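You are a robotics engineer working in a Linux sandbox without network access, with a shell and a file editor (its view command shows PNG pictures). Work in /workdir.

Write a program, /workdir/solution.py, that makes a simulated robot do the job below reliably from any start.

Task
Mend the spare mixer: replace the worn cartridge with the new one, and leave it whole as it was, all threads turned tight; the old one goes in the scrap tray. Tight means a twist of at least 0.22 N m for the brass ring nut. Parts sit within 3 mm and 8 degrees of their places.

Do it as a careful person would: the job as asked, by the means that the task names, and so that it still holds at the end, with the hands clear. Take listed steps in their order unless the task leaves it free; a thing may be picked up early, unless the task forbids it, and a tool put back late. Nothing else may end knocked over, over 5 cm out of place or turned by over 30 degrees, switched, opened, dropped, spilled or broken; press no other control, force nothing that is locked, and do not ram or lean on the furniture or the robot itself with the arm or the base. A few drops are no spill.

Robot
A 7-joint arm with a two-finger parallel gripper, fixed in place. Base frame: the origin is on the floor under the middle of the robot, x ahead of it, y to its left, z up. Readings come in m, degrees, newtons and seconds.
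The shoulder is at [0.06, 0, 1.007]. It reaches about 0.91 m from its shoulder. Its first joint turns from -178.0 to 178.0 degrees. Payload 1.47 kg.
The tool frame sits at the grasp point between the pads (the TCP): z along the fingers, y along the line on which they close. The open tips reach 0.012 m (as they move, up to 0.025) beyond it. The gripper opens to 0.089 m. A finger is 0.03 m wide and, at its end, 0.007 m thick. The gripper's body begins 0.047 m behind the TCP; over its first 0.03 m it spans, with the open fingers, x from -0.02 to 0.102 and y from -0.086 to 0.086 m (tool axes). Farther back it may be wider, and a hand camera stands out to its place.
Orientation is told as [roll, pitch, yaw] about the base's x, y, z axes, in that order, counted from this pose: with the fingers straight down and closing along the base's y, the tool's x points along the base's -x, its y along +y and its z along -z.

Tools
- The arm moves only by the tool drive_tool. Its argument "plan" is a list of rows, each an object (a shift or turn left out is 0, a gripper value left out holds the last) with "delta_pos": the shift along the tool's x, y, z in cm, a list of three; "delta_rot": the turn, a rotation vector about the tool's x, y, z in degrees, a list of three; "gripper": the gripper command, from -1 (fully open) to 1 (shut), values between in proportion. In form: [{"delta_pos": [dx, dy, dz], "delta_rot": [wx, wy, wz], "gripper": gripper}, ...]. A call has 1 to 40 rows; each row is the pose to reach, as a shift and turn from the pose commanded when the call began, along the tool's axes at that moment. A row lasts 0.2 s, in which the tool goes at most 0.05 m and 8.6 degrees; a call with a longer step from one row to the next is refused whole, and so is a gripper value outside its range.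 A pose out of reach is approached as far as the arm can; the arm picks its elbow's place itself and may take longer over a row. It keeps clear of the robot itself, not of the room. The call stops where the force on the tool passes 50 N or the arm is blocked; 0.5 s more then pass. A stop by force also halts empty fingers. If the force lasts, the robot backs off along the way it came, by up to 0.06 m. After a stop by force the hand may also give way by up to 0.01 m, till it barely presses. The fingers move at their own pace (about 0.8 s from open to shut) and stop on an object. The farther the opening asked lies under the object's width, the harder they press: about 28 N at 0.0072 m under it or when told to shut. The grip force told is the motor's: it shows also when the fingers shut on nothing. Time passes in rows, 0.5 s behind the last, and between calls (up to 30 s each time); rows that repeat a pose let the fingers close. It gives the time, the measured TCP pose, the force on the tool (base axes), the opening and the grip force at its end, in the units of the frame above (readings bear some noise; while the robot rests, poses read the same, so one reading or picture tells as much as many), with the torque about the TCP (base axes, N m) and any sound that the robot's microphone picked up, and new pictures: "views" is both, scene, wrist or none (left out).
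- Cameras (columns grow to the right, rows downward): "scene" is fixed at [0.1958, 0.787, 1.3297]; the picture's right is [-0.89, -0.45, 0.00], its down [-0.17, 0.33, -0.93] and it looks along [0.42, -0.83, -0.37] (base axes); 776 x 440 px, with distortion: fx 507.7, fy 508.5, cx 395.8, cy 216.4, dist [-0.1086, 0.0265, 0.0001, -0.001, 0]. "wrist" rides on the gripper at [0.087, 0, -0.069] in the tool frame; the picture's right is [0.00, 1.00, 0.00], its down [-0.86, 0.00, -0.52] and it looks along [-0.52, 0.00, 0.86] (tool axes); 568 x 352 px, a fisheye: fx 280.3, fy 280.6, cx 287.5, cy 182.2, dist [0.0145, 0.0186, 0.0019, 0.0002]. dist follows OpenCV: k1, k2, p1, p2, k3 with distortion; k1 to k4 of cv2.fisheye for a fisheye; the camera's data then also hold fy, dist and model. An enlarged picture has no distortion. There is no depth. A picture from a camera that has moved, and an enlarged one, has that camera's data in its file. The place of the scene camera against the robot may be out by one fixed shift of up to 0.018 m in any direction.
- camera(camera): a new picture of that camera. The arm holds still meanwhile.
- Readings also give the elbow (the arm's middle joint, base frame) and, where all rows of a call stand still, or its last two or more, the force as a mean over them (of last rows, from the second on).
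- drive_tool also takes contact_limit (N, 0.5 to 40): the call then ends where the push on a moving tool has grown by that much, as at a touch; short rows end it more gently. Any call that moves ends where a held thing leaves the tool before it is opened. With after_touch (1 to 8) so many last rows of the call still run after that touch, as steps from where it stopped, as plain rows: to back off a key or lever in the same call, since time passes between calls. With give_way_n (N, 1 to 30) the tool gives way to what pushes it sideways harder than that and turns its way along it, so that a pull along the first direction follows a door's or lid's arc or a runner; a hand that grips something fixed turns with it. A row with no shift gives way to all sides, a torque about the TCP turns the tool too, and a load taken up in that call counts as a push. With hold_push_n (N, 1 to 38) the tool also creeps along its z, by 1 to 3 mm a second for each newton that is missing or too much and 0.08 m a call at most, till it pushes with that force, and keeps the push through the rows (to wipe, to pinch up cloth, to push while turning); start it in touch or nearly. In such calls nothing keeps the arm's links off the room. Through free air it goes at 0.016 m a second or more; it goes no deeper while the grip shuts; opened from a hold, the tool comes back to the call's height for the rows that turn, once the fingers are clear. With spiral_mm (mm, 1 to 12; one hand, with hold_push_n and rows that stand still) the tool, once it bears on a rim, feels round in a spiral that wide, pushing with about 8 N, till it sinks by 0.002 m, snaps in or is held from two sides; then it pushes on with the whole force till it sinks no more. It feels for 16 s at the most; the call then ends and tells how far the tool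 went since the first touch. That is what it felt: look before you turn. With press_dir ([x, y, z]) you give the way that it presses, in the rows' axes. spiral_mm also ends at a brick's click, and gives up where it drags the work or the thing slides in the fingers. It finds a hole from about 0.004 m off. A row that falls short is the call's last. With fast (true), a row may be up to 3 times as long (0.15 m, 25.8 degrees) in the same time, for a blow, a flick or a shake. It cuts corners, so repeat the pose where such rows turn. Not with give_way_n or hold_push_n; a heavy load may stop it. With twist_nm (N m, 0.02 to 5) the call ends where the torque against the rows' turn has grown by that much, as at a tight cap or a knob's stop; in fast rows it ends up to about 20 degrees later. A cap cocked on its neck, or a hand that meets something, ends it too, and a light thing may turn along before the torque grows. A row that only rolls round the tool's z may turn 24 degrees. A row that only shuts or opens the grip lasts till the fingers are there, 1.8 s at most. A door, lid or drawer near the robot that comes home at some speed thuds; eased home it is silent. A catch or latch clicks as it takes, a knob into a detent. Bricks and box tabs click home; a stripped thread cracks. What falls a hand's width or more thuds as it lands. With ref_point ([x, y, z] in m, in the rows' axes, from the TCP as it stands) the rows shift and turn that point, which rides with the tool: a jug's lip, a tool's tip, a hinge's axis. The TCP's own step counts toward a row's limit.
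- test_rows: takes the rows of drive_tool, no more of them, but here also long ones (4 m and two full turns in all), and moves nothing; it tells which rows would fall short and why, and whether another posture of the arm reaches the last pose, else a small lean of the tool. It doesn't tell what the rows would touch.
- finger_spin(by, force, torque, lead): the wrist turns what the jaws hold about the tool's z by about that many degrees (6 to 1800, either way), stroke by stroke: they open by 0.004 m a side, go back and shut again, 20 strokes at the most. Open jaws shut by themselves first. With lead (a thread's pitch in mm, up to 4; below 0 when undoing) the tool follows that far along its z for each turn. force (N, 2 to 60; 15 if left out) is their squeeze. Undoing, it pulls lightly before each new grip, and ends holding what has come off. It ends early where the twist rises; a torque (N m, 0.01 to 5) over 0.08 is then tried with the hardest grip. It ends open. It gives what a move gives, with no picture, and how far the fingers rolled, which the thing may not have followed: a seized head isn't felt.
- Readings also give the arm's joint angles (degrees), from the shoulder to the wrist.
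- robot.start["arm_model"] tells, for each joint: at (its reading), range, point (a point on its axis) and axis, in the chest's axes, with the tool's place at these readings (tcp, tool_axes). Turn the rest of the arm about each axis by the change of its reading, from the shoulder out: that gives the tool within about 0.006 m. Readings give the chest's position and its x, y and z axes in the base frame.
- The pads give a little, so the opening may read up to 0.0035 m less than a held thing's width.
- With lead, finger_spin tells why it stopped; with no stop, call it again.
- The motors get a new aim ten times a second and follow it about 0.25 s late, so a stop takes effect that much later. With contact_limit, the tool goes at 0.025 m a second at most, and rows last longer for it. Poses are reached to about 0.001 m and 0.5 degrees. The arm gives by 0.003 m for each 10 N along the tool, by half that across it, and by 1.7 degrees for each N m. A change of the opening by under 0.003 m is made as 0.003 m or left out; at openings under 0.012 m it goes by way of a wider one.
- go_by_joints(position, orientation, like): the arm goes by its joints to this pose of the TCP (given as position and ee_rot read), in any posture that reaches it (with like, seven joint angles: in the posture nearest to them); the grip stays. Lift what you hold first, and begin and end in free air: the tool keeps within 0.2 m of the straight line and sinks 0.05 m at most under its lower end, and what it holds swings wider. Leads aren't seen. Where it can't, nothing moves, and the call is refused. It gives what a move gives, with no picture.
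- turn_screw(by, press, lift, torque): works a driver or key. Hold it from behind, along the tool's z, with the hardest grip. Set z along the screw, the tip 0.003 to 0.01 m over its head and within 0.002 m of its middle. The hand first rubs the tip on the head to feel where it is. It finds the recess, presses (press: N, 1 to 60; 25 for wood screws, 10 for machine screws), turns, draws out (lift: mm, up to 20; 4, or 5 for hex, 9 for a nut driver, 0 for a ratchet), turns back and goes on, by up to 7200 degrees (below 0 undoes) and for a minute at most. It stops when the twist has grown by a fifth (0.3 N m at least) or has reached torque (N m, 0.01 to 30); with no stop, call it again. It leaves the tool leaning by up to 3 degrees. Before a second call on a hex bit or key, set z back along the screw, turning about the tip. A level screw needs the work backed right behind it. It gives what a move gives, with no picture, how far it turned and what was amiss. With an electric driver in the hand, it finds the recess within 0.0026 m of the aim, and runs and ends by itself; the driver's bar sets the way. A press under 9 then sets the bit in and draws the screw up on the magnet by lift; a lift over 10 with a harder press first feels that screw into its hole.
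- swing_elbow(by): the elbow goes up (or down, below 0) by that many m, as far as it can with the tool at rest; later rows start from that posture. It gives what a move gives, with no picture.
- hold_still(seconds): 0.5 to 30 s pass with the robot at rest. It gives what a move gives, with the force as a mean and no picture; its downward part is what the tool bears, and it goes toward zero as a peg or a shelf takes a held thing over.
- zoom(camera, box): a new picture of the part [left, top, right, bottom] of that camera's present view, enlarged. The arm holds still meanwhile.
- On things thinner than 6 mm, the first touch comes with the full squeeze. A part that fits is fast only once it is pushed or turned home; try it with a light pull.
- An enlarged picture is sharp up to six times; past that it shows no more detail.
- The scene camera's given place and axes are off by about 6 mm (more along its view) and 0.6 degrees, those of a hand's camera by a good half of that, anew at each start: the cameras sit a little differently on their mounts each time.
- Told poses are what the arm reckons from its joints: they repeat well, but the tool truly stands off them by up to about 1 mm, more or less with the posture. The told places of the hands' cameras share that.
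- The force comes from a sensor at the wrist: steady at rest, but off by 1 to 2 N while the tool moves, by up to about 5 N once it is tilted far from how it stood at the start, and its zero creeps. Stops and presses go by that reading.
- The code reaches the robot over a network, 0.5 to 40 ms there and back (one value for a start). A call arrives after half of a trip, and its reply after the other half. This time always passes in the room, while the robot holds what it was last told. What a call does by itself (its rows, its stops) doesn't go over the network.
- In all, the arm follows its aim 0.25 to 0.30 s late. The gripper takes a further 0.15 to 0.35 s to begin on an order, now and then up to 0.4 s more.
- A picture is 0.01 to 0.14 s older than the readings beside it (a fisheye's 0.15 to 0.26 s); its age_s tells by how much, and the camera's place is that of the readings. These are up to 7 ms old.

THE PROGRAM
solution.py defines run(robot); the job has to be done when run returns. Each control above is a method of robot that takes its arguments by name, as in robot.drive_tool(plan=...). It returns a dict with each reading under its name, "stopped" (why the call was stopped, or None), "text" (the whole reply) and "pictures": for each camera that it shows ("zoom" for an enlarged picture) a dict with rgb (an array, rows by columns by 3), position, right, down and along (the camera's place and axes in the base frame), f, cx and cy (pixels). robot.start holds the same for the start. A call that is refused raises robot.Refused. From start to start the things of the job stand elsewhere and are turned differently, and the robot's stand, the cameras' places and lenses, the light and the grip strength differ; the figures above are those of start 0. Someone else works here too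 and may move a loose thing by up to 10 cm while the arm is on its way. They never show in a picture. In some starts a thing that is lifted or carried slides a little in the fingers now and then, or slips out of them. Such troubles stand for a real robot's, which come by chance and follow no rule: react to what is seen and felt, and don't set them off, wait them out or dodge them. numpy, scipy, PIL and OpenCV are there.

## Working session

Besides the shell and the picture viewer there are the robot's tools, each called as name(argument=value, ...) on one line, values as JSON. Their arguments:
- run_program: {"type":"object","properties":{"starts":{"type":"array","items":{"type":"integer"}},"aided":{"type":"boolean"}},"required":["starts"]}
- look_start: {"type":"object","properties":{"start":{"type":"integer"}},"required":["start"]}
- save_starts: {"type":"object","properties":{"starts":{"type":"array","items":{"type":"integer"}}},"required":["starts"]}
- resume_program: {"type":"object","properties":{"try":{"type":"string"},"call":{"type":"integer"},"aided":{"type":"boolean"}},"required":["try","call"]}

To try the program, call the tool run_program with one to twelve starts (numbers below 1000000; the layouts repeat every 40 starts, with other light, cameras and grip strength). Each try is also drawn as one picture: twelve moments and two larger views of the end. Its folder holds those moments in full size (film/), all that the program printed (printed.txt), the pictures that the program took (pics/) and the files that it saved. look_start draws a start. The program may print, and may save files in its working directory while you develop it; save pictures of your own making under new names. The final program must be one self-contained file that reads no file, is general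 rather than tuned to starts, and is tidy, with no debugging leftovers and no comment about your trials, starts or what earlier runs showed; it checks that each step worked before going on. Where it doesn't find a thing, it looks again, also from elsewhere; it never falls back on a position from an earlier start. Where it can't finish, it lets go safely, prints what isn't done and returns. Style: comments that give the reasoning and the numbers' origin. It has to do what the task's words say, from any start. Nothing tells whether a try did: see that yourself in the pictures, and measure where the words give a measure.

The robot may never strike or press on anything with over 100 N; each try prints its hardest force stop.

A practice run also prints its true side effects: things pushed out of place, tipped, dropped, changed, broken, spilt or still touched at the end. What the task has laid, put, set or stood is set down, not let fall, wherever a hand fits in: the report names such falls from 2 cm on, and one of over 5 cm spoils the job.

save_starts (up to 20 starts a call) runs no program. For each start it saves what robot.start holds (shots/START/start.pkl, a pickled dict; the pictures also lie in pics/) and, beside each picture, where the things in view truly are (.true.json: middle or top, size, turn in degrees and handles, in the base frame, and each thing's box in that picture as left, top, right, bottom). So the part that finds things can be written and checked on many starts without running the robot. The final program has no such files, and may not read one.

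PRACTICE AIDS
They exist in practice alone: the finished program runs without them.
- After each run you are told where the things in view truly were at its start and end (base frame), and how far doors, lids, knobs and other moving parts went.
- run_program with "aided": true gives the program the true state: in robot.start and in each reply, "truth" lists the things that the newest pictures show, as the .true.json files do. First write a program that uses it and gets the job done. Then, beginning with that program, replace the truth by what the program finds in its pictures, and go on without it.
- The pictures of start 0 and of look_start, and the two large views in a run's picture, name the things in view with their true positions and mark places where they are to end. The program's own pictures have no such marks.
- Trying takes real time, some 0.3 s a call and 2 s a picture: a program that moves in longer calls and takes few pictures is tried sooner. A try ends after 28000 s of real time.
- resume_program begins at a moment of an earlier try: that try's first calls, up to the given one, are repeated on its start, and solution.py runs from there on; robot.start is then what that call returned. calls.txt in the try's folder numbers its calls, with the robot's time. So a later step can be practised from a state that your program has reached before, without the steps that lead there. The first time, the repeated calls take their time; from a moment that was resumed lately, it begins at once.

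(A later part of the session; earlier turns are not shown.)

```bash
cd /workdir && ls && ls dev && wc -l dev/* && cat mk.sh && df -h . | tail -1
```

```text
__pycache__
dev
mk.sh
old
pics
runs
shots
solution.py
start0
tmp
10_arm.py
20_see.py
22_parts.py
24_map.py
30_eye.py
34_scene.py
36_look.py
40_job.py
dbg.py
e1.py
e2.py
e3.py
e4.py
e5.py
off.py
vlib.py
  272 dev/10_arm.py
  260 dev/20_see.py
   13 dev/22_parts.py
  105 dev/24_map.py
   36 dev/30_eye.py
  220 dev/34_scene.py
  346 dev/36_look.py
  343 dev/40_job.py
   31 dev/dbg.py
   11 dev/e1.py
   21 dev/e2.py
    2 dev/e3.py
   13 dev/e4.py
   22 dev/e5.py
    4 dev/off.py
   19 dev/vlib.py
 1718 total
#!/bin/bash
# mk.sh [EXPERIMENT] : library + job + debug + experiment -> solution.py
cd /workdir; cat dev/[1-4][0-9]_*.py dev/dbg.py "$@" > solution.py; python -m pyflakes solution.py 2>/dev/null | head; python -m py_compile solution.py
/dev/vda        252G  4.7G   77G   6% /
```

```bash
cd /workdir && cat dev/10_arm.py dev/20_see.py
```

```text
import math

import cv2
import numpy as np
from scipy.spatial import cKDTree
from scipy.spatial.transform import Rotation

MM = 0.001
UP = np.array([0.0, 0.0, 1.0])
FULL_OPEN = 0.089
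SHOULDER = np.array([0.06, 0.0, 1.007])


class Trouble(Exception):
    """A step did not work out."""


class Dropped(Trouble):
    """What the fingers held has left them."""


def unit(degrees):
    return np.array([math.cos(math.radians(degrees)), math.sin(math.radians(degrees)), 0.0])


def normed(v):
    return v / (np.linalg.norm(v) + 1e-12)


def heading(v):
    return math.degrees(math.atan2(v[1], v[0]))


def wrap(degrees, period=360.0):
    return (degrees + period / 2) % period - period / 2


def turned(vector):
    return Rotation.from_rotvec(vector, degrees=True).as_matrix()


def turn_of(matrix):
    return Rotation.from_matrix(matrix).as_rotvec(degrees=True)


def at_height(p, z):
    return np.array([p[0], p[1], z])


class Pose:
    """A frame: its origin p and its axes, the columns of R."""

    def __init__(self, p, R=np.eye(3)):
        self.p, self.R = np.array(p, float), np.array(R, float)

    def __matmul__(self, other):
        return Pose(self.out(other.p), self.R @ other.R)

    def inverse(self):
        return Pose(-self.p @ self.R, self.R.T)

    def out(self, points):
        return np.asarray(points) @ self.R.T + self.p

    def into(self, points):
        return (np.asarray(points) - self.p) @ self.R

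    def shifted(self, by):
        return Pose(self.p + by, self.R)

    def swung(self, pivot, by):
        return Pose(pivot, turned(by)) @ self.shifted(-pivot)

    @property
    def yaw(self):
        return heading(self.R[:, 0])

    @property
    def tilt(self):
        return math.degrees(math.acos(np.clip(self.R[2, 2], -1, 1)))


def upright(p, yaw=0.0):
    return Pose(p, turned(UP * yaw))


FINGERS_DOWN = np.diag([-1.0, 1.0, -1.0])


def hand_pose(p, yaw, lean=(0.0, 0.0, 0.0)):
    """Fingers down, turned by yaw (the camera is on the side opposite to yaw), then leaned."""
    return Pose(p, turned(lean) @ turned(UP * yaw) @ FINGERS_DOWN)


def yaw_and_lean(pose):
    lean = normed(np.cross(-UP, pose.R[:, 2])) * (180 - pose.tilt)
    return heading((turned(-lean) @ pose.R @ FINGERS_DOWN)[:, 0]), lean


def finger_reach(opening):
    """How far the tips stand beyond the TCP; the fingers swing on an arc."""
    return float(np.interp(opening, [0.0, 0.03, 0.053, 0.07, FULL_OPEN], [0.0242, 0.0245, 0.0223, 0.0185, 0.012]))


def bearing(p):
    return heading(np.asarray(p) - SHOULDER)


def wrist_angle(p, yaw):
    """How far the last joint stands from the middle of its range."""
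    return wrap(yaw - bearing(p) + 180)


def wrist_strain(hand):
    return abs(wrist_angle(hand.p, yaw_and_lean(hand)[0]))


def leaned_out(p, degrees):
    """The turn that swings the finger tips away from the robot."""
    return np.cross(-UP, unit(bearing(p))) * degrees


def reaches(hand):
    """By the arm's model the wrist lies 0.247 m behind the TCP and 0.076 m off the tool's axis, and gets
    0.649 m from the shoulder; 3 mm are kept in hand."""
    x, y, z = hand.into(SHOULDER)
    return math.hypot(math.hypot(x, y) - 0.076, z + 0.247) < 0.646


def within_reach(hand):
    """The same place, with the hand leaned out as far as it takes to get there."""
    for degrees in range(0, 60, 2):
        leaned = Pose(hand.p, turned(leaned_out(hand.p, degrees)) @ hand.R)
        if reaches(leaned):
            return leaned
    raise Trouble("a place is out of reach")


class Arm:
    """Moves in base coordinates. The robot takes steps from its last aim, so that aim is kept here."""

    def __init__(self, robot):
        self.robot = robot
        self.reading = robot.start
        self.aim = self.pose
        self.held_width = None

    @property
    def pose(self):
        turn = Rotation.from_euler("xyz", self.reading["ee_rot"], degrees=True).as_matrix()
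        return Pose(self.reading["position"], turn @ FINGERS_DOWN)

    @property
    def opening(self):
        return self.reading["opening"]

    def note(self, reading):
        self.reading = reading
        if self.held_width and ("left the tool" in (reading["stopped"] or "") or self.opening < self.held_width / 2):
            self.held_width, self.aim = None, self.pose
            raise Dropped("it left the fingers")

    def drive(self, poses, opening=None, **options):
        rows = []
        for pose in poses:
            step = self.aim.inverse() @ pose
            rows.append({"delta_pos": (step.p * 100).tolist(), "delta_rot": turn_of(step.R).tolist()})
        if opening is not None:
            rows[0]["gripper"] = float(np.clip(1 - 2 * opening / FULL_OPEN, -1, 1))
        self.note(self.robot.drive_tool(plan=rows, **options))
        self.aim = poses[-1]
        return self.reading["stopped"]

    @staticmethod
    def line(start, goal, step):
        """Rows from start to goal; the hand turns the way that keeps the last joint off its ends."""
        (yaw0, lean0), (yaw1, lean1) = yaw_and_lean(start), yaw_and_lean(goal)
        sweep = wrist_angle(goal.p, yaw1) - wrist_angle(start.p, yaw0) + wrap(bearing(goal.p) - bearing(start.p))
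        count = max(1, math.ceil(np.linalg.norm(goal.p - start.p) / step),
                    math.ceil((abs(sweep) + np.linalg.norm(lean1 - lean0)) / 8))
        return [hand_pose(start.p + (goal.p - start.p) * s, yaw0 + sweep * s, lean0 + (lean1 - lean0) * s)
                for s in np.arange(1, count + 1) / count]

    def move(self, *goals, opening=None, step=0.04):
        """Straight lines through free air; each corner is repeated, so that it is not cut."""
        poses = []
        for start, goal in zip((self.aim, *goals), goals):
            poses += self.line(start, goal, step) + [goal]
        for first in range(0, len(poses), 40):
            stopped = self.drive(poses[first:first + 40], opening)
            if stopped and "left the tool" in stopped:  # What the tips only pressed on had counted as held.
                self.aim = self.pose
                return self.move(*goals, opening=opening, step=step)
            if stopped or np.linalg.norm(self.pose.p - self.aim.p) > 12 * MM:
                self.aim = self.pose
                log(self.reading["text"])  #dbg
                raise Trouble("the arm did not get through (%s)" % (stopped or "out of reach"))

    def swing(self, goal):
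        """A free move that also puts the elbow up, clear of the counter. If no way is found, it goes straight."""
        angles = Rotation.from_matrix(goal.R @ FINGERS_DOWN).as_euler("xyz", degrees=True)
        like = [bearing(goal.p), 0, 0, 80, 0, 80, -wrist_angle(goal.p, yaw_and_lean(goal)[0])]
        try:
            self.note(self.robot.go_by_joints(position=goal.p.tolist(), orientation=angles.tolist(), like=like))
        except self.robot.Refused:
            log("swing refused")  #dbg
            self.move(goal)
        self.aim = self.pose
        if np.linalg.norm(self.aim.p - goal.p) > 12 * MM:
            raise Trouble("the arm did not get through (%s)" % self.reading["stopped"])

    @property
    def wound_up(self):
        """Whether the elbow has drifted so far round that the first joint may run into its end."""
        return abs(self.reading["joint angles"][0] - bearing(self.pose.p)) > 65

    def settle(self, goal):
        """The joints stick by up to 0.7 mm, but alike on a like approach: so come again, aiming off by the miss."""
        run_up = 4 * MM * (unit(bearing(goal.p) + 90) + UP * 0.5)
        aim = goal
        self.move(aim.shifted(run_up))
        for gain in (1.0, 0.6, 0.6, 0.6, 0.6):
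            self.drive([aim.shifted(run_up), aim.shifted(run_up), aim, aim])
            miss, askew = goal.p - self.pose.p, turn_of(goal.R @ self.pose.R.T)
            if np.linalg.norm(miss[:2]) < 0.3 * MM and abs(miss[2]) < MM and np.linalg.norm(askew) < 0.5:
                break
            aim = Pose(aim.p + miss * gain, turned(askew * gain) @ aim.R)
        log("  settle", np.round(miss * 1000, 1), np.round(askew, 1))  #dbg

    def feel(self, way, limit=3.0, step=0.004):
        """Goes along `way`, or until it is held back by `limit` newtons. Tells whether it was."""
        start = self.aim
        count = min(40, math.ceil(np.linalg.norm(way) / step))
        stopped = self.drive([start.shifted(way * (i + 1) / count) for i in range(count)], contact_limit=limit)
        if stopped:
            self.aim = start.shifted(way * ((self.pose.p - start.p) @ way) / (way @ way))
        return bool(stopped)

    def push(self, force, rows=8, **options):
        self.drive([self.aim] * rows, hold_push_n=force, press_dir=(-UP @ self.aim.R).tolist(), **options)
        self.aim = self.pose

    def rest(self):
        self.note(self.robot.hold_still(seconds=0.6))

    def rise(self, by, step=0.03):
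        self.move(within_reach(self.aim.shifted(UP * by)), step=step)

    def open(self, opening):
        self.held_width = None
        self.drive([self.aim], opening)

    def shut_on(self, width):
        """The pads' give may take 3.5 mm off the opening, and a cartridge's rib may add 3 mm."""
        self.drive([self.aim], 0.0)
        if abs(self.opening - width) > 4.5 * MM:
            raise Trouble("the fingers shut to %.0f mm, not on %.0f mm" % (self.opening / MM, width / MM))
        self.held_width = width

    def roll(self, by, pitch=0.0, step=20.0, **options):
        """Turns about the vertical, anticlockwise from above, along a thread of that pitch."""
        start = self.aim
        count = max(1, math.ceil(abs(by) / step))

        def along(angle):
            return Pose(start.p + UP * pitch * angle / 360, turned(UP * angle) @ start.R)

        stopped = self.drive([along(by * (i + 1) / count) for i in range(count)], **options)
        if stopped:
            by = by / 2 + wrap(self.pose.yaw - start.yaw - by / 2)
            self.aim = along(by)
        return by, stopped


class View:
    """One picture of the wrist camera."""

    def __init__(self, picture, hand, opening, eye):
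        self.hand, self.opening, self.eye = hand, opening, eye
        self.rgb = np.asarray(picture["rgb"], np.float32)
        self.focal = np.array([picture["f"], picture.get("fy", picture["f"])])
        self.centre = np.array([picture["cx"], picture["cy"]])
        self.fisheye = picture["dist"] if picture.get("model") == "fisheye" else None
        self.clear = self.clear_of_fingers()
        self.edge_maps = {}

    @property
    def camera(self):
        return self.hand @ self.eye.mount

    def project(self, points):
        v = self.camera.into(points)
        if self.fisheye is None:
            return v[..., :2] / np.maximum(v[..., 2:], 1e-4) * self.focal + self.centre
        off = np.hypot(v[..., :1], v[..., 1:2]) + 1e-9
        angle = np.arctan2(off, v[..., 2:])
        angle = angle * (1 + sum(k * angle ** (2 * i + 2) for i, k in enumerate(self.fisheye)))
        return v[..., :2] / off * angle * self.focal + self.centre

    def shows(self, points):
        return lookup(self.clear, self.project(points)) > 0.99

    def clear_of_fingers(self):
        """The fingers are 30 mm wide and thicken from the tip up; the margin is the doubt in the camera's place."""
        clear = np.zeros(self.rgb.shape[:2], np.float32)
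        clear[3:-3, 3:-3] = 1
        margin = self.eye.doubt
        tip = finger_reach(self.opening) + margin
        for side in (-1, 1):
            corners = [(x * (15 * MM + margin), side * (self.opening / 2 + across), tip - up) for x in (-1, 1)
                       for up in np.arange(0, 0.071, 0.01) for across in (-margin, 8 * MM + 0.4 * up + margin)]
            cv2.fillConvexPoly(clear, cv2.convexHull(self.project(self.hand.out(corners)).astype(np.int32)), 0)
        return clear

    def pixel_size(self, point):
        """The length that one pixel spans at that point."""
        around = self.project(point + MM * np.array([[0, 0, 0], self.camera.R[:, 0]]))
        return MM / max(np.linalg.norm(around[1] - around[0]), 1e-3)

    def edges(self, width):
        """Thin edges spread over about `width` pixels, as (cos, sin) of twice their direction."""
        level = max(0, round(2 * math.log2(max(width, 1.0))))
        if level not in self.edge_maps:
            width = 2 ** (level / 2)
            smooth = min(2.0, max(0.8, width / 2))
            image = cv2.GaussianBlur(np.log(self.rgb + 20), (0, 0), smooth)
            gx, gy = (cv2.Sobel(image, -1, *order) for order in ((1, 0), (0, 1)))
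            cos2, sin2 = (gx * gx - gy * gy).sum(2), 2 * (gx * gy).sum(2)
            size = np.hypot(cos2, sin2) + 1e-12
            strength = np.sqrt(size)
            angle = np.arctan2(sin2, cos2) / 2
            nx, ny = np.cos(angle), np.sin(angle)
            y, x = np.indices(size.shape, np.float32)
            ridge = np.ones(size.shape, bool)
            for side in (-1, 1):
                ridge &= strength >= cv2.remap(strength, x + side * nx, y + side * ny, cv2.INTER_LINEAR,
                                               borderMode=cv2.BORDER_REPLICATE)
            grain = max(np.percentile(strength, 35), 0.02 / smooth)
            weight = ridge * np.clip((strength / grain - 2) / 4, 0, 1) / size
            weight *= np.maximum(abs(nx), abs(ny)) ** -1
            maps = np.dstack([cos2 * weight, sin2 * weight]).astype(np.float32)
            self.edge_maps[level] = cv2.GaussianBlur(maps, (0, 0), width) * (2.5 * width), width
        return self.edge_maps[level]

    def support(self, pixels, normals, width):
        """How well the picture shows an edge across each normal at each pixel: -1 to 1."""
        found = lookup(self.edges(width)[0], pixels)
        nx, ny = normals[..., 0], normals[..., 1]
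        return found[..., 0] * (nx * nx - ny * ny) + found[..., 1] * (2 * nx * ny)


def lookup(image, pixels):
    grid = pixels.reshape(-1, pixels.shape[-2], 2).astype(np.float32)
    return cv2.remap(image, grid, None, cv2.INTER_LINEAR).reshape(pixels.shape[:-1] + image.shape[2:])


class Shape:
    """A thing as turned outlines (radius, height), boxes and marks; given in mm."""

    CELL = 0.1 * MM

    def __init__(self, outlines=(), boxes=(), cuts=(), plain=(), marks=(), spacing=1.2):
        self.boxes, self.cuts, self.plain = (np.reshape(b, (-1, 3, 2)) * MM for b in (boxes, cuts, plain))
        self.spacing = spacing * MM
        self.section = np.zeros((1900, 320), np.uint8)
        rings, self.walls = [np.array(m) * MM for m in marks], []
        for outline in (np.array(o) * MM for o in outlines):
            cv2.fillPoly(self.section, [np.round(outline / self.CELL).astype(np.int32)], 1)
            rings += [(0, 0, z, r) for r, z in outline if r > 0]
            self.walls += [(a, b) for a, b in zip(outline, outline[1:])
                           if b[1] - a[1] > 2 * MM + 3 * abs(b[0] - a[0]) and a[0] > 0]
        self.section = cv2.erode(self.section, np.ones((5, 5), np.uint8)).astype(bool)
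        points, tangents = [np.zeros((0, 3))], [np.zeros((0, 3))]
        for x, y, z, r in rings:
            a = np.linspace(0, 2 * np.pi, int(2 * np.pi * r / self.spacing), endpoint=False)
            ring = np.stack([x + r * np.cos(a), y + r * np.sin(a), z + 0 * a], 1)
            keep = ~self.within(self.cuts, ring, 0)
            points.append(ring[keep])
            tangents.append(np.stack([-np.sin(a), np.cos(a), 0 * a], 1)[keep])
        for index, box in enumerate(np.concatenate([self.boxes, self.cuts])):
            corners = np.array(np.meshgrid(*box)).reshape(3, -1).T
            for a in corners:
                for b in corners:
                    if np.count_nonzero(b - a) == 1 and (b - a).sum() > 0:
                        line, along = self.line(a, b, 0.5)
                        points.append(line)
                        tangents.append(along)
        self.points, self.tangents = np.concatenate(points), np.concatenate(tangents)
        grid = np.mgrid[-59:170:9, -59:60:9, 0.5:126:9].reshape(3, -1).T * MM
        self.bulk = np.concatenate([self.points[::4], grid[self.solid(grid)]])

    def line(self, a, b, density=1.0):
        length = np.linalg.norm(b - a)
        count = int(np.clip(length / (self.spacing * density), 1, 60))
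        steps = (np.arange(count)[:, None] + 0.5) / count
        return a + (b - a) * steps, np.tile((b - a) / length, (count, 1))

    @staticmethod
    def within(boxes, points, shrink):
        hit = np.zeros(points.shape[:-1], bool)
        for box in boxes:
            hit |= np.all((points > box[:, 0] + shrink) & (points < box[:, 1] - shrink), axis=-1)
        return hit

    def solid(self, points):
        r = (np.hypot(points[..., 0], points[..., 1]) / self.CELL + 0.5).astype(int)
        z = np.floor(points[..., 2] / self.CELL + 0.5).astype(int)
        rows, columns = self.section.shape
        hit = self.section[np.clip(z, 0, rows - 1), np.minimum(r, columns - 1)] & (z > 0)
        hit |= self.within(self.boxes, points, 0.2 * MM) | self.within(self.plain, points, 0)
        return hit & ~self.within(self.cuts, points, -0.2 * MM)

    def edges(self, eye):
        """Its creases, and the outlines of its round walls as seen from `eye`."""
        points, tangents = [self.points], [self.tangents]
        for (r0, z0), (r1, z1) in self.walls:
            far = math.hypot(eye[0], eye[1])
            if far > r0:
                for side in (-1, 1):
                    way = unit(heading(eye) + side * math.degrees(math.acos(r0 / far)))
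                    line, along = self.line(way * r0 + UP * z0, way * r1 + UP * z1)
                    points.append(line)
                    tangents.append(along)
        return np.concatenate(points), np.concatenate(tangents)


SIGHT_STEPS = np.concatenate([np.arange(0.5, 6, 0.7), np.arange(6, 50, 1.8), np.arange(50, 150, 4)]) * MM


def hidden(points, eye, solids):
    """Which points the solids, given as (shape, pose), hide from the eye."""
    way = eye - points
    far = np.linalg.norm(way, axis=1, keepdims=True)
    sight = points[:, None] + (way / far)[:, None] * np.minimum(SIGHT_STEPS, far)[..., None]
    blocked = np.zeros(len(points), bool)
    for shape, pose in solids:
        blocked |= shape.solid(pose.into(sight)).any(1)
    return blocked


def visible_edges(view, thing, pose, others=(), most=5000):
    """The edges of a thing, a list of (shape, height), that the view shows; in the thing's frame."""
    eye = pose.into(view.camera.p)
    parts = [shape.edges(eye - UP * height) for shape, height in thing]
    points = np.concatenate([p + UP * height for (p, _), (_, height) in zip(parts, thing)])
    tangents = np.concatenate([t for _, t in parts])
    world = pose.out(points)
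    keep = view.shows(world)
    keep[keep] = np.arange(keep.sum()) % math.ceil((keep.sum() + 1) / most) == 0
    solids = [(shape, pose @ Pose(UP * height)) for shape, height in thing] + list(others)
    keep[keep] = ~hidden(world[keep], view.camera.p, solids)
    return points[keep], tangents[keep]


def image_edges(view, points, tangents):
    pixels = view.project(points)
    along = view.project(points + 0.2 * MM * tangents) - pixels
    return pixels, along[..., ::-1] * [1, -1] / (np.linalg.norm(along, axis=-1, keepdims=True) + 1e-9)


def fit(views, thing, pose, slack, start=1.5 * MM, frame=np.eye(3), others=(), mount_slack=(0,) * 6):
    """Pulls the thing's edges onto those of the pictures, from coarse to fine. `slack` tells how far it is
    likely to be off along and about the frame's axes (mm, degrees; 0 holds it fast), `mount_slack` the same
    for the camera on the hand. Returns its pose and the share of its edges that the pictures show."""
    slack = np.array([*slack, *mount_slack], float) * np.tile(np.repeat([MM, math.pi / 180], 3), 2)
    free = slack > 0
    eye, strayed, width = views[0].eye, np.zeros(12), start
    while True:
        seen = [(view, *visible_edges(view, thing, pose, others)) for view in views]
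        seen = [s for s in seen if len(s[1]) >= 30]
        if not seen:
            return pose, 0.0
        finest = max(0.12 * MM, min(view.pixel_size(pose.out(points.mean(0))) for view, points, _ in seen))
        for _ in range(6):
            stiffness = np.diag(slack[free] ** -2.0)
            pull = -stiffness @ strayed[free]
            support = []
            for view, points, tangents in seen:
                world = pose.out(points)
                pixels, normals = image_edges(view, world, tangents @ pose.R.T)
                spread = view.edges(width / view.pixel_size(world.mean(0)))[1]
                before, here, after = (np.maximum(view.support(pixels + normals * spread * s, normals, spread), 0)
                                       for s in (-0.5, 0, 0.5))
                shift = np.stack([((view.project(world + 0.1 * MM * axis) - pixels) * normals).sum(1)
                                  for axis in np.eye(3)], 1) / (0.1 * MM)
                effect = np.hstack([shift @ frame, np.cross(world - pose.p, shift) @ frame, -shift @ view.hand.R,
                                    -np.cross(world - view.camera.p, shift) @ view.hand.R])[:, free]
                trust = 0.1 / spread ** 2 / np.maximum(here, 1)
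                stiffness = stiffness + effect.T @ (effect * (here * trust)[:, None])
                pull = pull + effect.T @ ((after - before) * spread * trust)
                support.append(np.minimum(here, 1))
            step = np.zeros(12)
            step[free] = 1.4 * np.linalg.solve(stiffness, pull)
            strayed += step
            pose = Pose(pose.p + frame @ step[:3], turned(np.degrees(frame @ step[3:6])) @ pose.R)
            eye.mount = Pose(eye.mount.p + step[6:9], turned(np.degrees(step[9:])) @ eye.mount.R)
        if width <= finest * 1.2:
            support = np.concatenate(support)
            return pose, float(support.sum() / (len(support) + 20))
        width = max(width / 2, finest)


def search(views, thing, poses, reach, frame=np.eye(3), others=()):
    """Slides the thing, in each of these poses, up to `reach` (mm) along each of the frame's axes.
    Returns the best place for each pose as (share of edges found, pose), best first."""
    step = max(max(reach) / (6 if all(reach) else 9), 1.2)
    lines = [np.arange(-round(far / step), round(far / step) + 1) * step * MM for far in reach]
    shifts = np.stack(np.meshgrid(*lines), -1).reshape(-1, 3)
    found = []
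    for pose in poses:
        total, count = np.zeros(len(shifts)), 0
        for view in views:
            points, tangents = visible_edges(view, thing, pose, others, most=350)
            if len(points) < 20:
                continue
            world = pose.out(points)
            pixels, normals = image_edges(view, world, tangents @ pose.R.T)
            slopes = np.stack([view.project(world + MM * axis) - pixels for axis in frame.T]) / MM
            width = 0.6 * step * MM / view.pixel_size(world.mean(0))
            total += np.clip(view.support(pixels + np.tensordot(shifts, slopes, 1), normals, width), -1, 1).sum(1)
            count += len(points)
        if count:
            found.append((total.max() / (count + 20), pose.shifted(frame @ shifts[total.argmax()])))
    return sorted(found, key=lambda f: -f[0])


def match(views, thing, poses, reach, slack, frame=np.eye(3), others=(), tries=1):
    """Searches, then fits the best few finds. Returns the best pose and the share of its edges that show."""
    found = search(views, thing, poses, reach, frame, others)[:tries]
    fits = [fit(views, thing, pose, slack, max(max(reach) / 18, 0.6) * MM, frame, others) for _, pose in found]
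    log("    match", [round(float(f[0]), 2) for f in found], [round(f[1], 2) for f in fits])  #dbg
    return max(fits, key=lambda f: f[1], default=(None, 0.0))
```

```bash
cd /workdir && cat dev/22_parts.py dev/24_map.py dev/30_eye.py
```

```text
CARTRIDGE = Shape([[(0, 0), (14.4, 0), (15, 0.8), (15, 34), (10.5, 34), (10.5, 42.8), (9.3, 44.2), (0, 44.2)]],
                  boxes=[[-4.3, 4.3, -4.3, 4.3, 44, 63.6], [-2.8, 2.8, -18.1, -14.6, 0, 18]])
NUT = Shape([[(20, 0), (23, 0.6), (22.9, 29), (22.2, 30), (12, 30), (11.1, 29), (11.1, 26), (20, 26)]])
DOME = Shape([[(24.4, 0), (26.9, 0), (27, 38), (25, 43), (18.2, 47), (13.3, 47), (12.5, 46), (24.4, 41)]])
LEVER = Shape([[(0, 0), (21, 0.6), (21, 17), (20, 22), (13.2, 26), (0, 26)]],
              boxes=[[18, 88, -7, 7, 17.3, 23.2]], marks=[(0, 4, 26.2, 2.5), (0, -4, 26.2, 2.5)])
BODY = Shape([[(0, 28), (30, 28), (30, 35), (26.9, 36), (26.9, 104), (26.1, 105), (18.9, 105), (18.9, 124.1),
               (18.3, 125.5), (16.3, 125.5), (15.6, 124.1), (15.6, 105), (0, 105)]],
             boxes=[[-59.5, 109, -59.6, 59.6, 0, 28]], cuts=[[-3.8, 3.8, -19, -15.5, 105, 125.5]],
             plain=[[20, 168, -11, 11, 50, 125]])
TRAY = Shape(boxes=[[-40, 40, -40, 40, 0, 22]], cuts=[[-37, 37, -37, 37, 4, 22]], spacing=3)


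CELL = 3 * MM
CELLS = np.stack(np.meshgrid(np.arange(0.2, 0.95, CELL), np.arange(-0.65, 0.8, CELL), indexing="ij"), -1)


def cell_of(points):
    index = np.round((points[..., :2] - CELLS[0, 0]) / CELL).astype(int)
    return tuple(np.clip(index, 0, np.array(CELLS.shape[:2]) - 1).T)


def level(z):
    return np.dstack([CELLS, np.full(CELLS.shape[:2], z)])


def blur(image, length):
    return cv2.GaussianBlur(image.astype(np.float32), (0, 0), length / CELL)


def plan(view, z, image=None):
    """The picture laid onto the level z, as log colours, and where it is valid."""
    points = level(z)
    image = np.log(cv2.GaussianBlur(view.rgb, (0, 0), 0.7) + 10) if image is None else image
    steep = np.linalg.norm(points - view.camera.p, axis=-1) < 2.2 * (view.camera.p[2] - z)
    return lookup(image, view.project(points)), view.shows(points) & steep


def counter_height(views):
    """The level on which the views agree best."""
    def agreement(z):
        total, squares, count = 0, 0, 0
        for view in views:
            image, valid = plan(view, z)
            detail = blur(image, 3 * MM) - blur(image, 9 * MM)
            detail *= (valid / (np.linalg.norm(detail, axis=-1) + 0.01))[..., None]
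            total, squares, count = total + detail, squares + (detail ** 2).sum(), count + valid
        return ((total ** 2).sum() - squares) / max((count * (count - 1)).sum(), 1)

    rough = max(np.arange(0.7, 1.02, 0.015), key=agreement)
    return max(rough + np.arange(-0.009, 0.01, 0.003), key=agreement)


def peaks(score, apart, count):
    """The cells with the highest values, `apart` from each other."""
    score, found = score.copy(), []
    while len(found) < count and score.max() > 0:
        found.append(np.unravel_index(score.argmax(), score.shape))
        score[np.linalg.norm(CELLS - CELLS[found[-1]], axis=-1) < apart] = 0
    return found


def patches(views, z, tint, size, count=3):
    """Poses of rectangles of that size on the level z that stand out by their tint (weights of log R, G, B)."""
    shade = np.zeros(CELLS.shape[:2])
    for view in views:
        image, valid = plan(view, z)
        tinted = image @ np.array(tint)
        shade = np.maximum(shade, valid * (1 - abs(tinted - np.median(tinted[valid]) - 1)))
    yaws, contrasts = np.arange(0, 180, 5), []
    line = np.arange(-45, 46) * CELL
    for yaw in yaws:
        inside = upright(np.zeros(3), yaw).into(np.stack(np.meshgrid(line, line, [0], indexing="ij"), -1))[:, :, 0, :2]
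        beyond = (abs(inside) - np.array(size) / 2).max(-1)
        core, rim = beyond < 0, (beyond > 0) & (beyond < 15 * MM)
        contrasts.append(cv2.filter2D(shade, -1, core / core.sum() - rim / rim.sum()))
    near = np.linalg.norm(CELLS - SHOULDER[:2], axis=-1) < 0.76
    return [upright(at_height(CELLS[cell], z), yaws[np.argmax(contrasts, 0)[cell]])
            for cell in peaks(np.max(contrasts, 0) * near, max(size), count)]


def disc(radius):
    return cv2.getStructuringElement(cv2.MORPH_ELLIPSE, (2 * round(radius / CELL) + 1,) * 2)


def bare_counter(views, z, around):
    """The cells that show smooth worktop, joined to that which lies round the point `around`."""
    ring = abs(np.linalg.norm(CELLS - around[:2], axis=-1) - 0.13) < 0.02
    bare = np.zeros(ring.shape, bool)
    for view in views:
        image, valid = plan(view, z)
        slope = np.linalg.norm(np.concatenate(np.gradient(image, axis=(0, 1)), -1), axis=-1)
        smooth = valid & (slope < 0.06)
        if (ring & smooth).sum() < 300:
            continue
        hue = blur(np.diff(image), CELL)
        like = smooth & (np.linalg.norm(hue - np.median(hue[ring & smooth], 0), axis=-1) < 0.1)
        labels = cv2.connectedComponents(cv2.morphologyEx(like.astype(np.uint8), cv2.MORPH_OPEN, disc(9 * MM)))[1]
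        sizes = np.bincount(labels[ring], minlength=labels.max() + 1)
        bare |= (sizes > 150)[labels] & (labels > 0)
    return bare


def inland(bare):
    """How far each cell lies inside the counter, a rectangle whose sides are where the bare cells end abruptly.
    Floor tiles beyond its edge can pass for bare worktop, but fill little of a row."""
    def rows(yaw):
        depth = np.round(CELLS @ unit(yaw)[:2] / (2 * CELL)).astype(int) + 250
        return depth, np.bincount(depth[bare], minlength=500)

    yaw = max(np.arange(0.5, 90), key=lambda yaw: sum((rows(y)[1][3:] - rows(y)[1][:-3]).std() for y in (yaw, yaw + 90)))
    distance = np.full(bare.shape, np.inf)
    for depth, count in (rows(yaw), rows(yaw + 90)):
        full = np.flatnonzero(count > 0.2 * count.max())
        distance = np.minimum(distance, np.minimum(depth - full[0], full[-1] - depth) * 2 * CELL)
    return distance


def told_pose(picture):
    axes = np.array([picture["right"], picture["down"], picture["along"]]).T
    return Pose(picture["position"], Rotation.from_matrix(axes).as_matrix())


class Eye:
    """The wrist camera."""

    def __init__(self, arm):
        self.arm = arm
        picture = arm.robot.start.get("pictures", {}).get("wrist") or arm.robot.camera(camera="wrist")["pictures"]["wrist"]
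        self.told_mount = self.mount = arm.pose.inverse() @ told_pose(picture)
        self.doubt = 7 * MM
        self.lens = View(picture, Pose(np.zeros(3)), FULL_OPEN, self)

    def view(self, picture):
        hand = Pose(self.arm.pose.p, told_pose(picture).R @ self.told_mount.R.T)
        keep(picture, hand, self)  #dbg
        return View(picture, hand, self.arm.opening, self)

    def wide(self, rested=False):
        if not rested:
            self.arm.rest()
        return self.view(self.arm.robot.camera(camera="wrist")["pictures"]["wrist"])

    def close(self, point, radius):
        """An enlarged picture of what lies within `radius` of a point."""
        self.arm.rest()
        point = self.arm.pose.into(point)
        size = np.array(self.lens.rgb.shape[1::-1])
        half = np.clip(radius / np.linalg.norm(point - self.mount.p) * self.lens.focal[0], size[0] / 12, size[1] / 2)
        middle = np.clip(self.lens.project(point), half, size - half)
        box = [int(v) for v in (*(middle - half), *(middle + half))]
        return self.view(self.arm.robot.zoom(camera="wrist", box=box)["pictures"]["zoom"])
```

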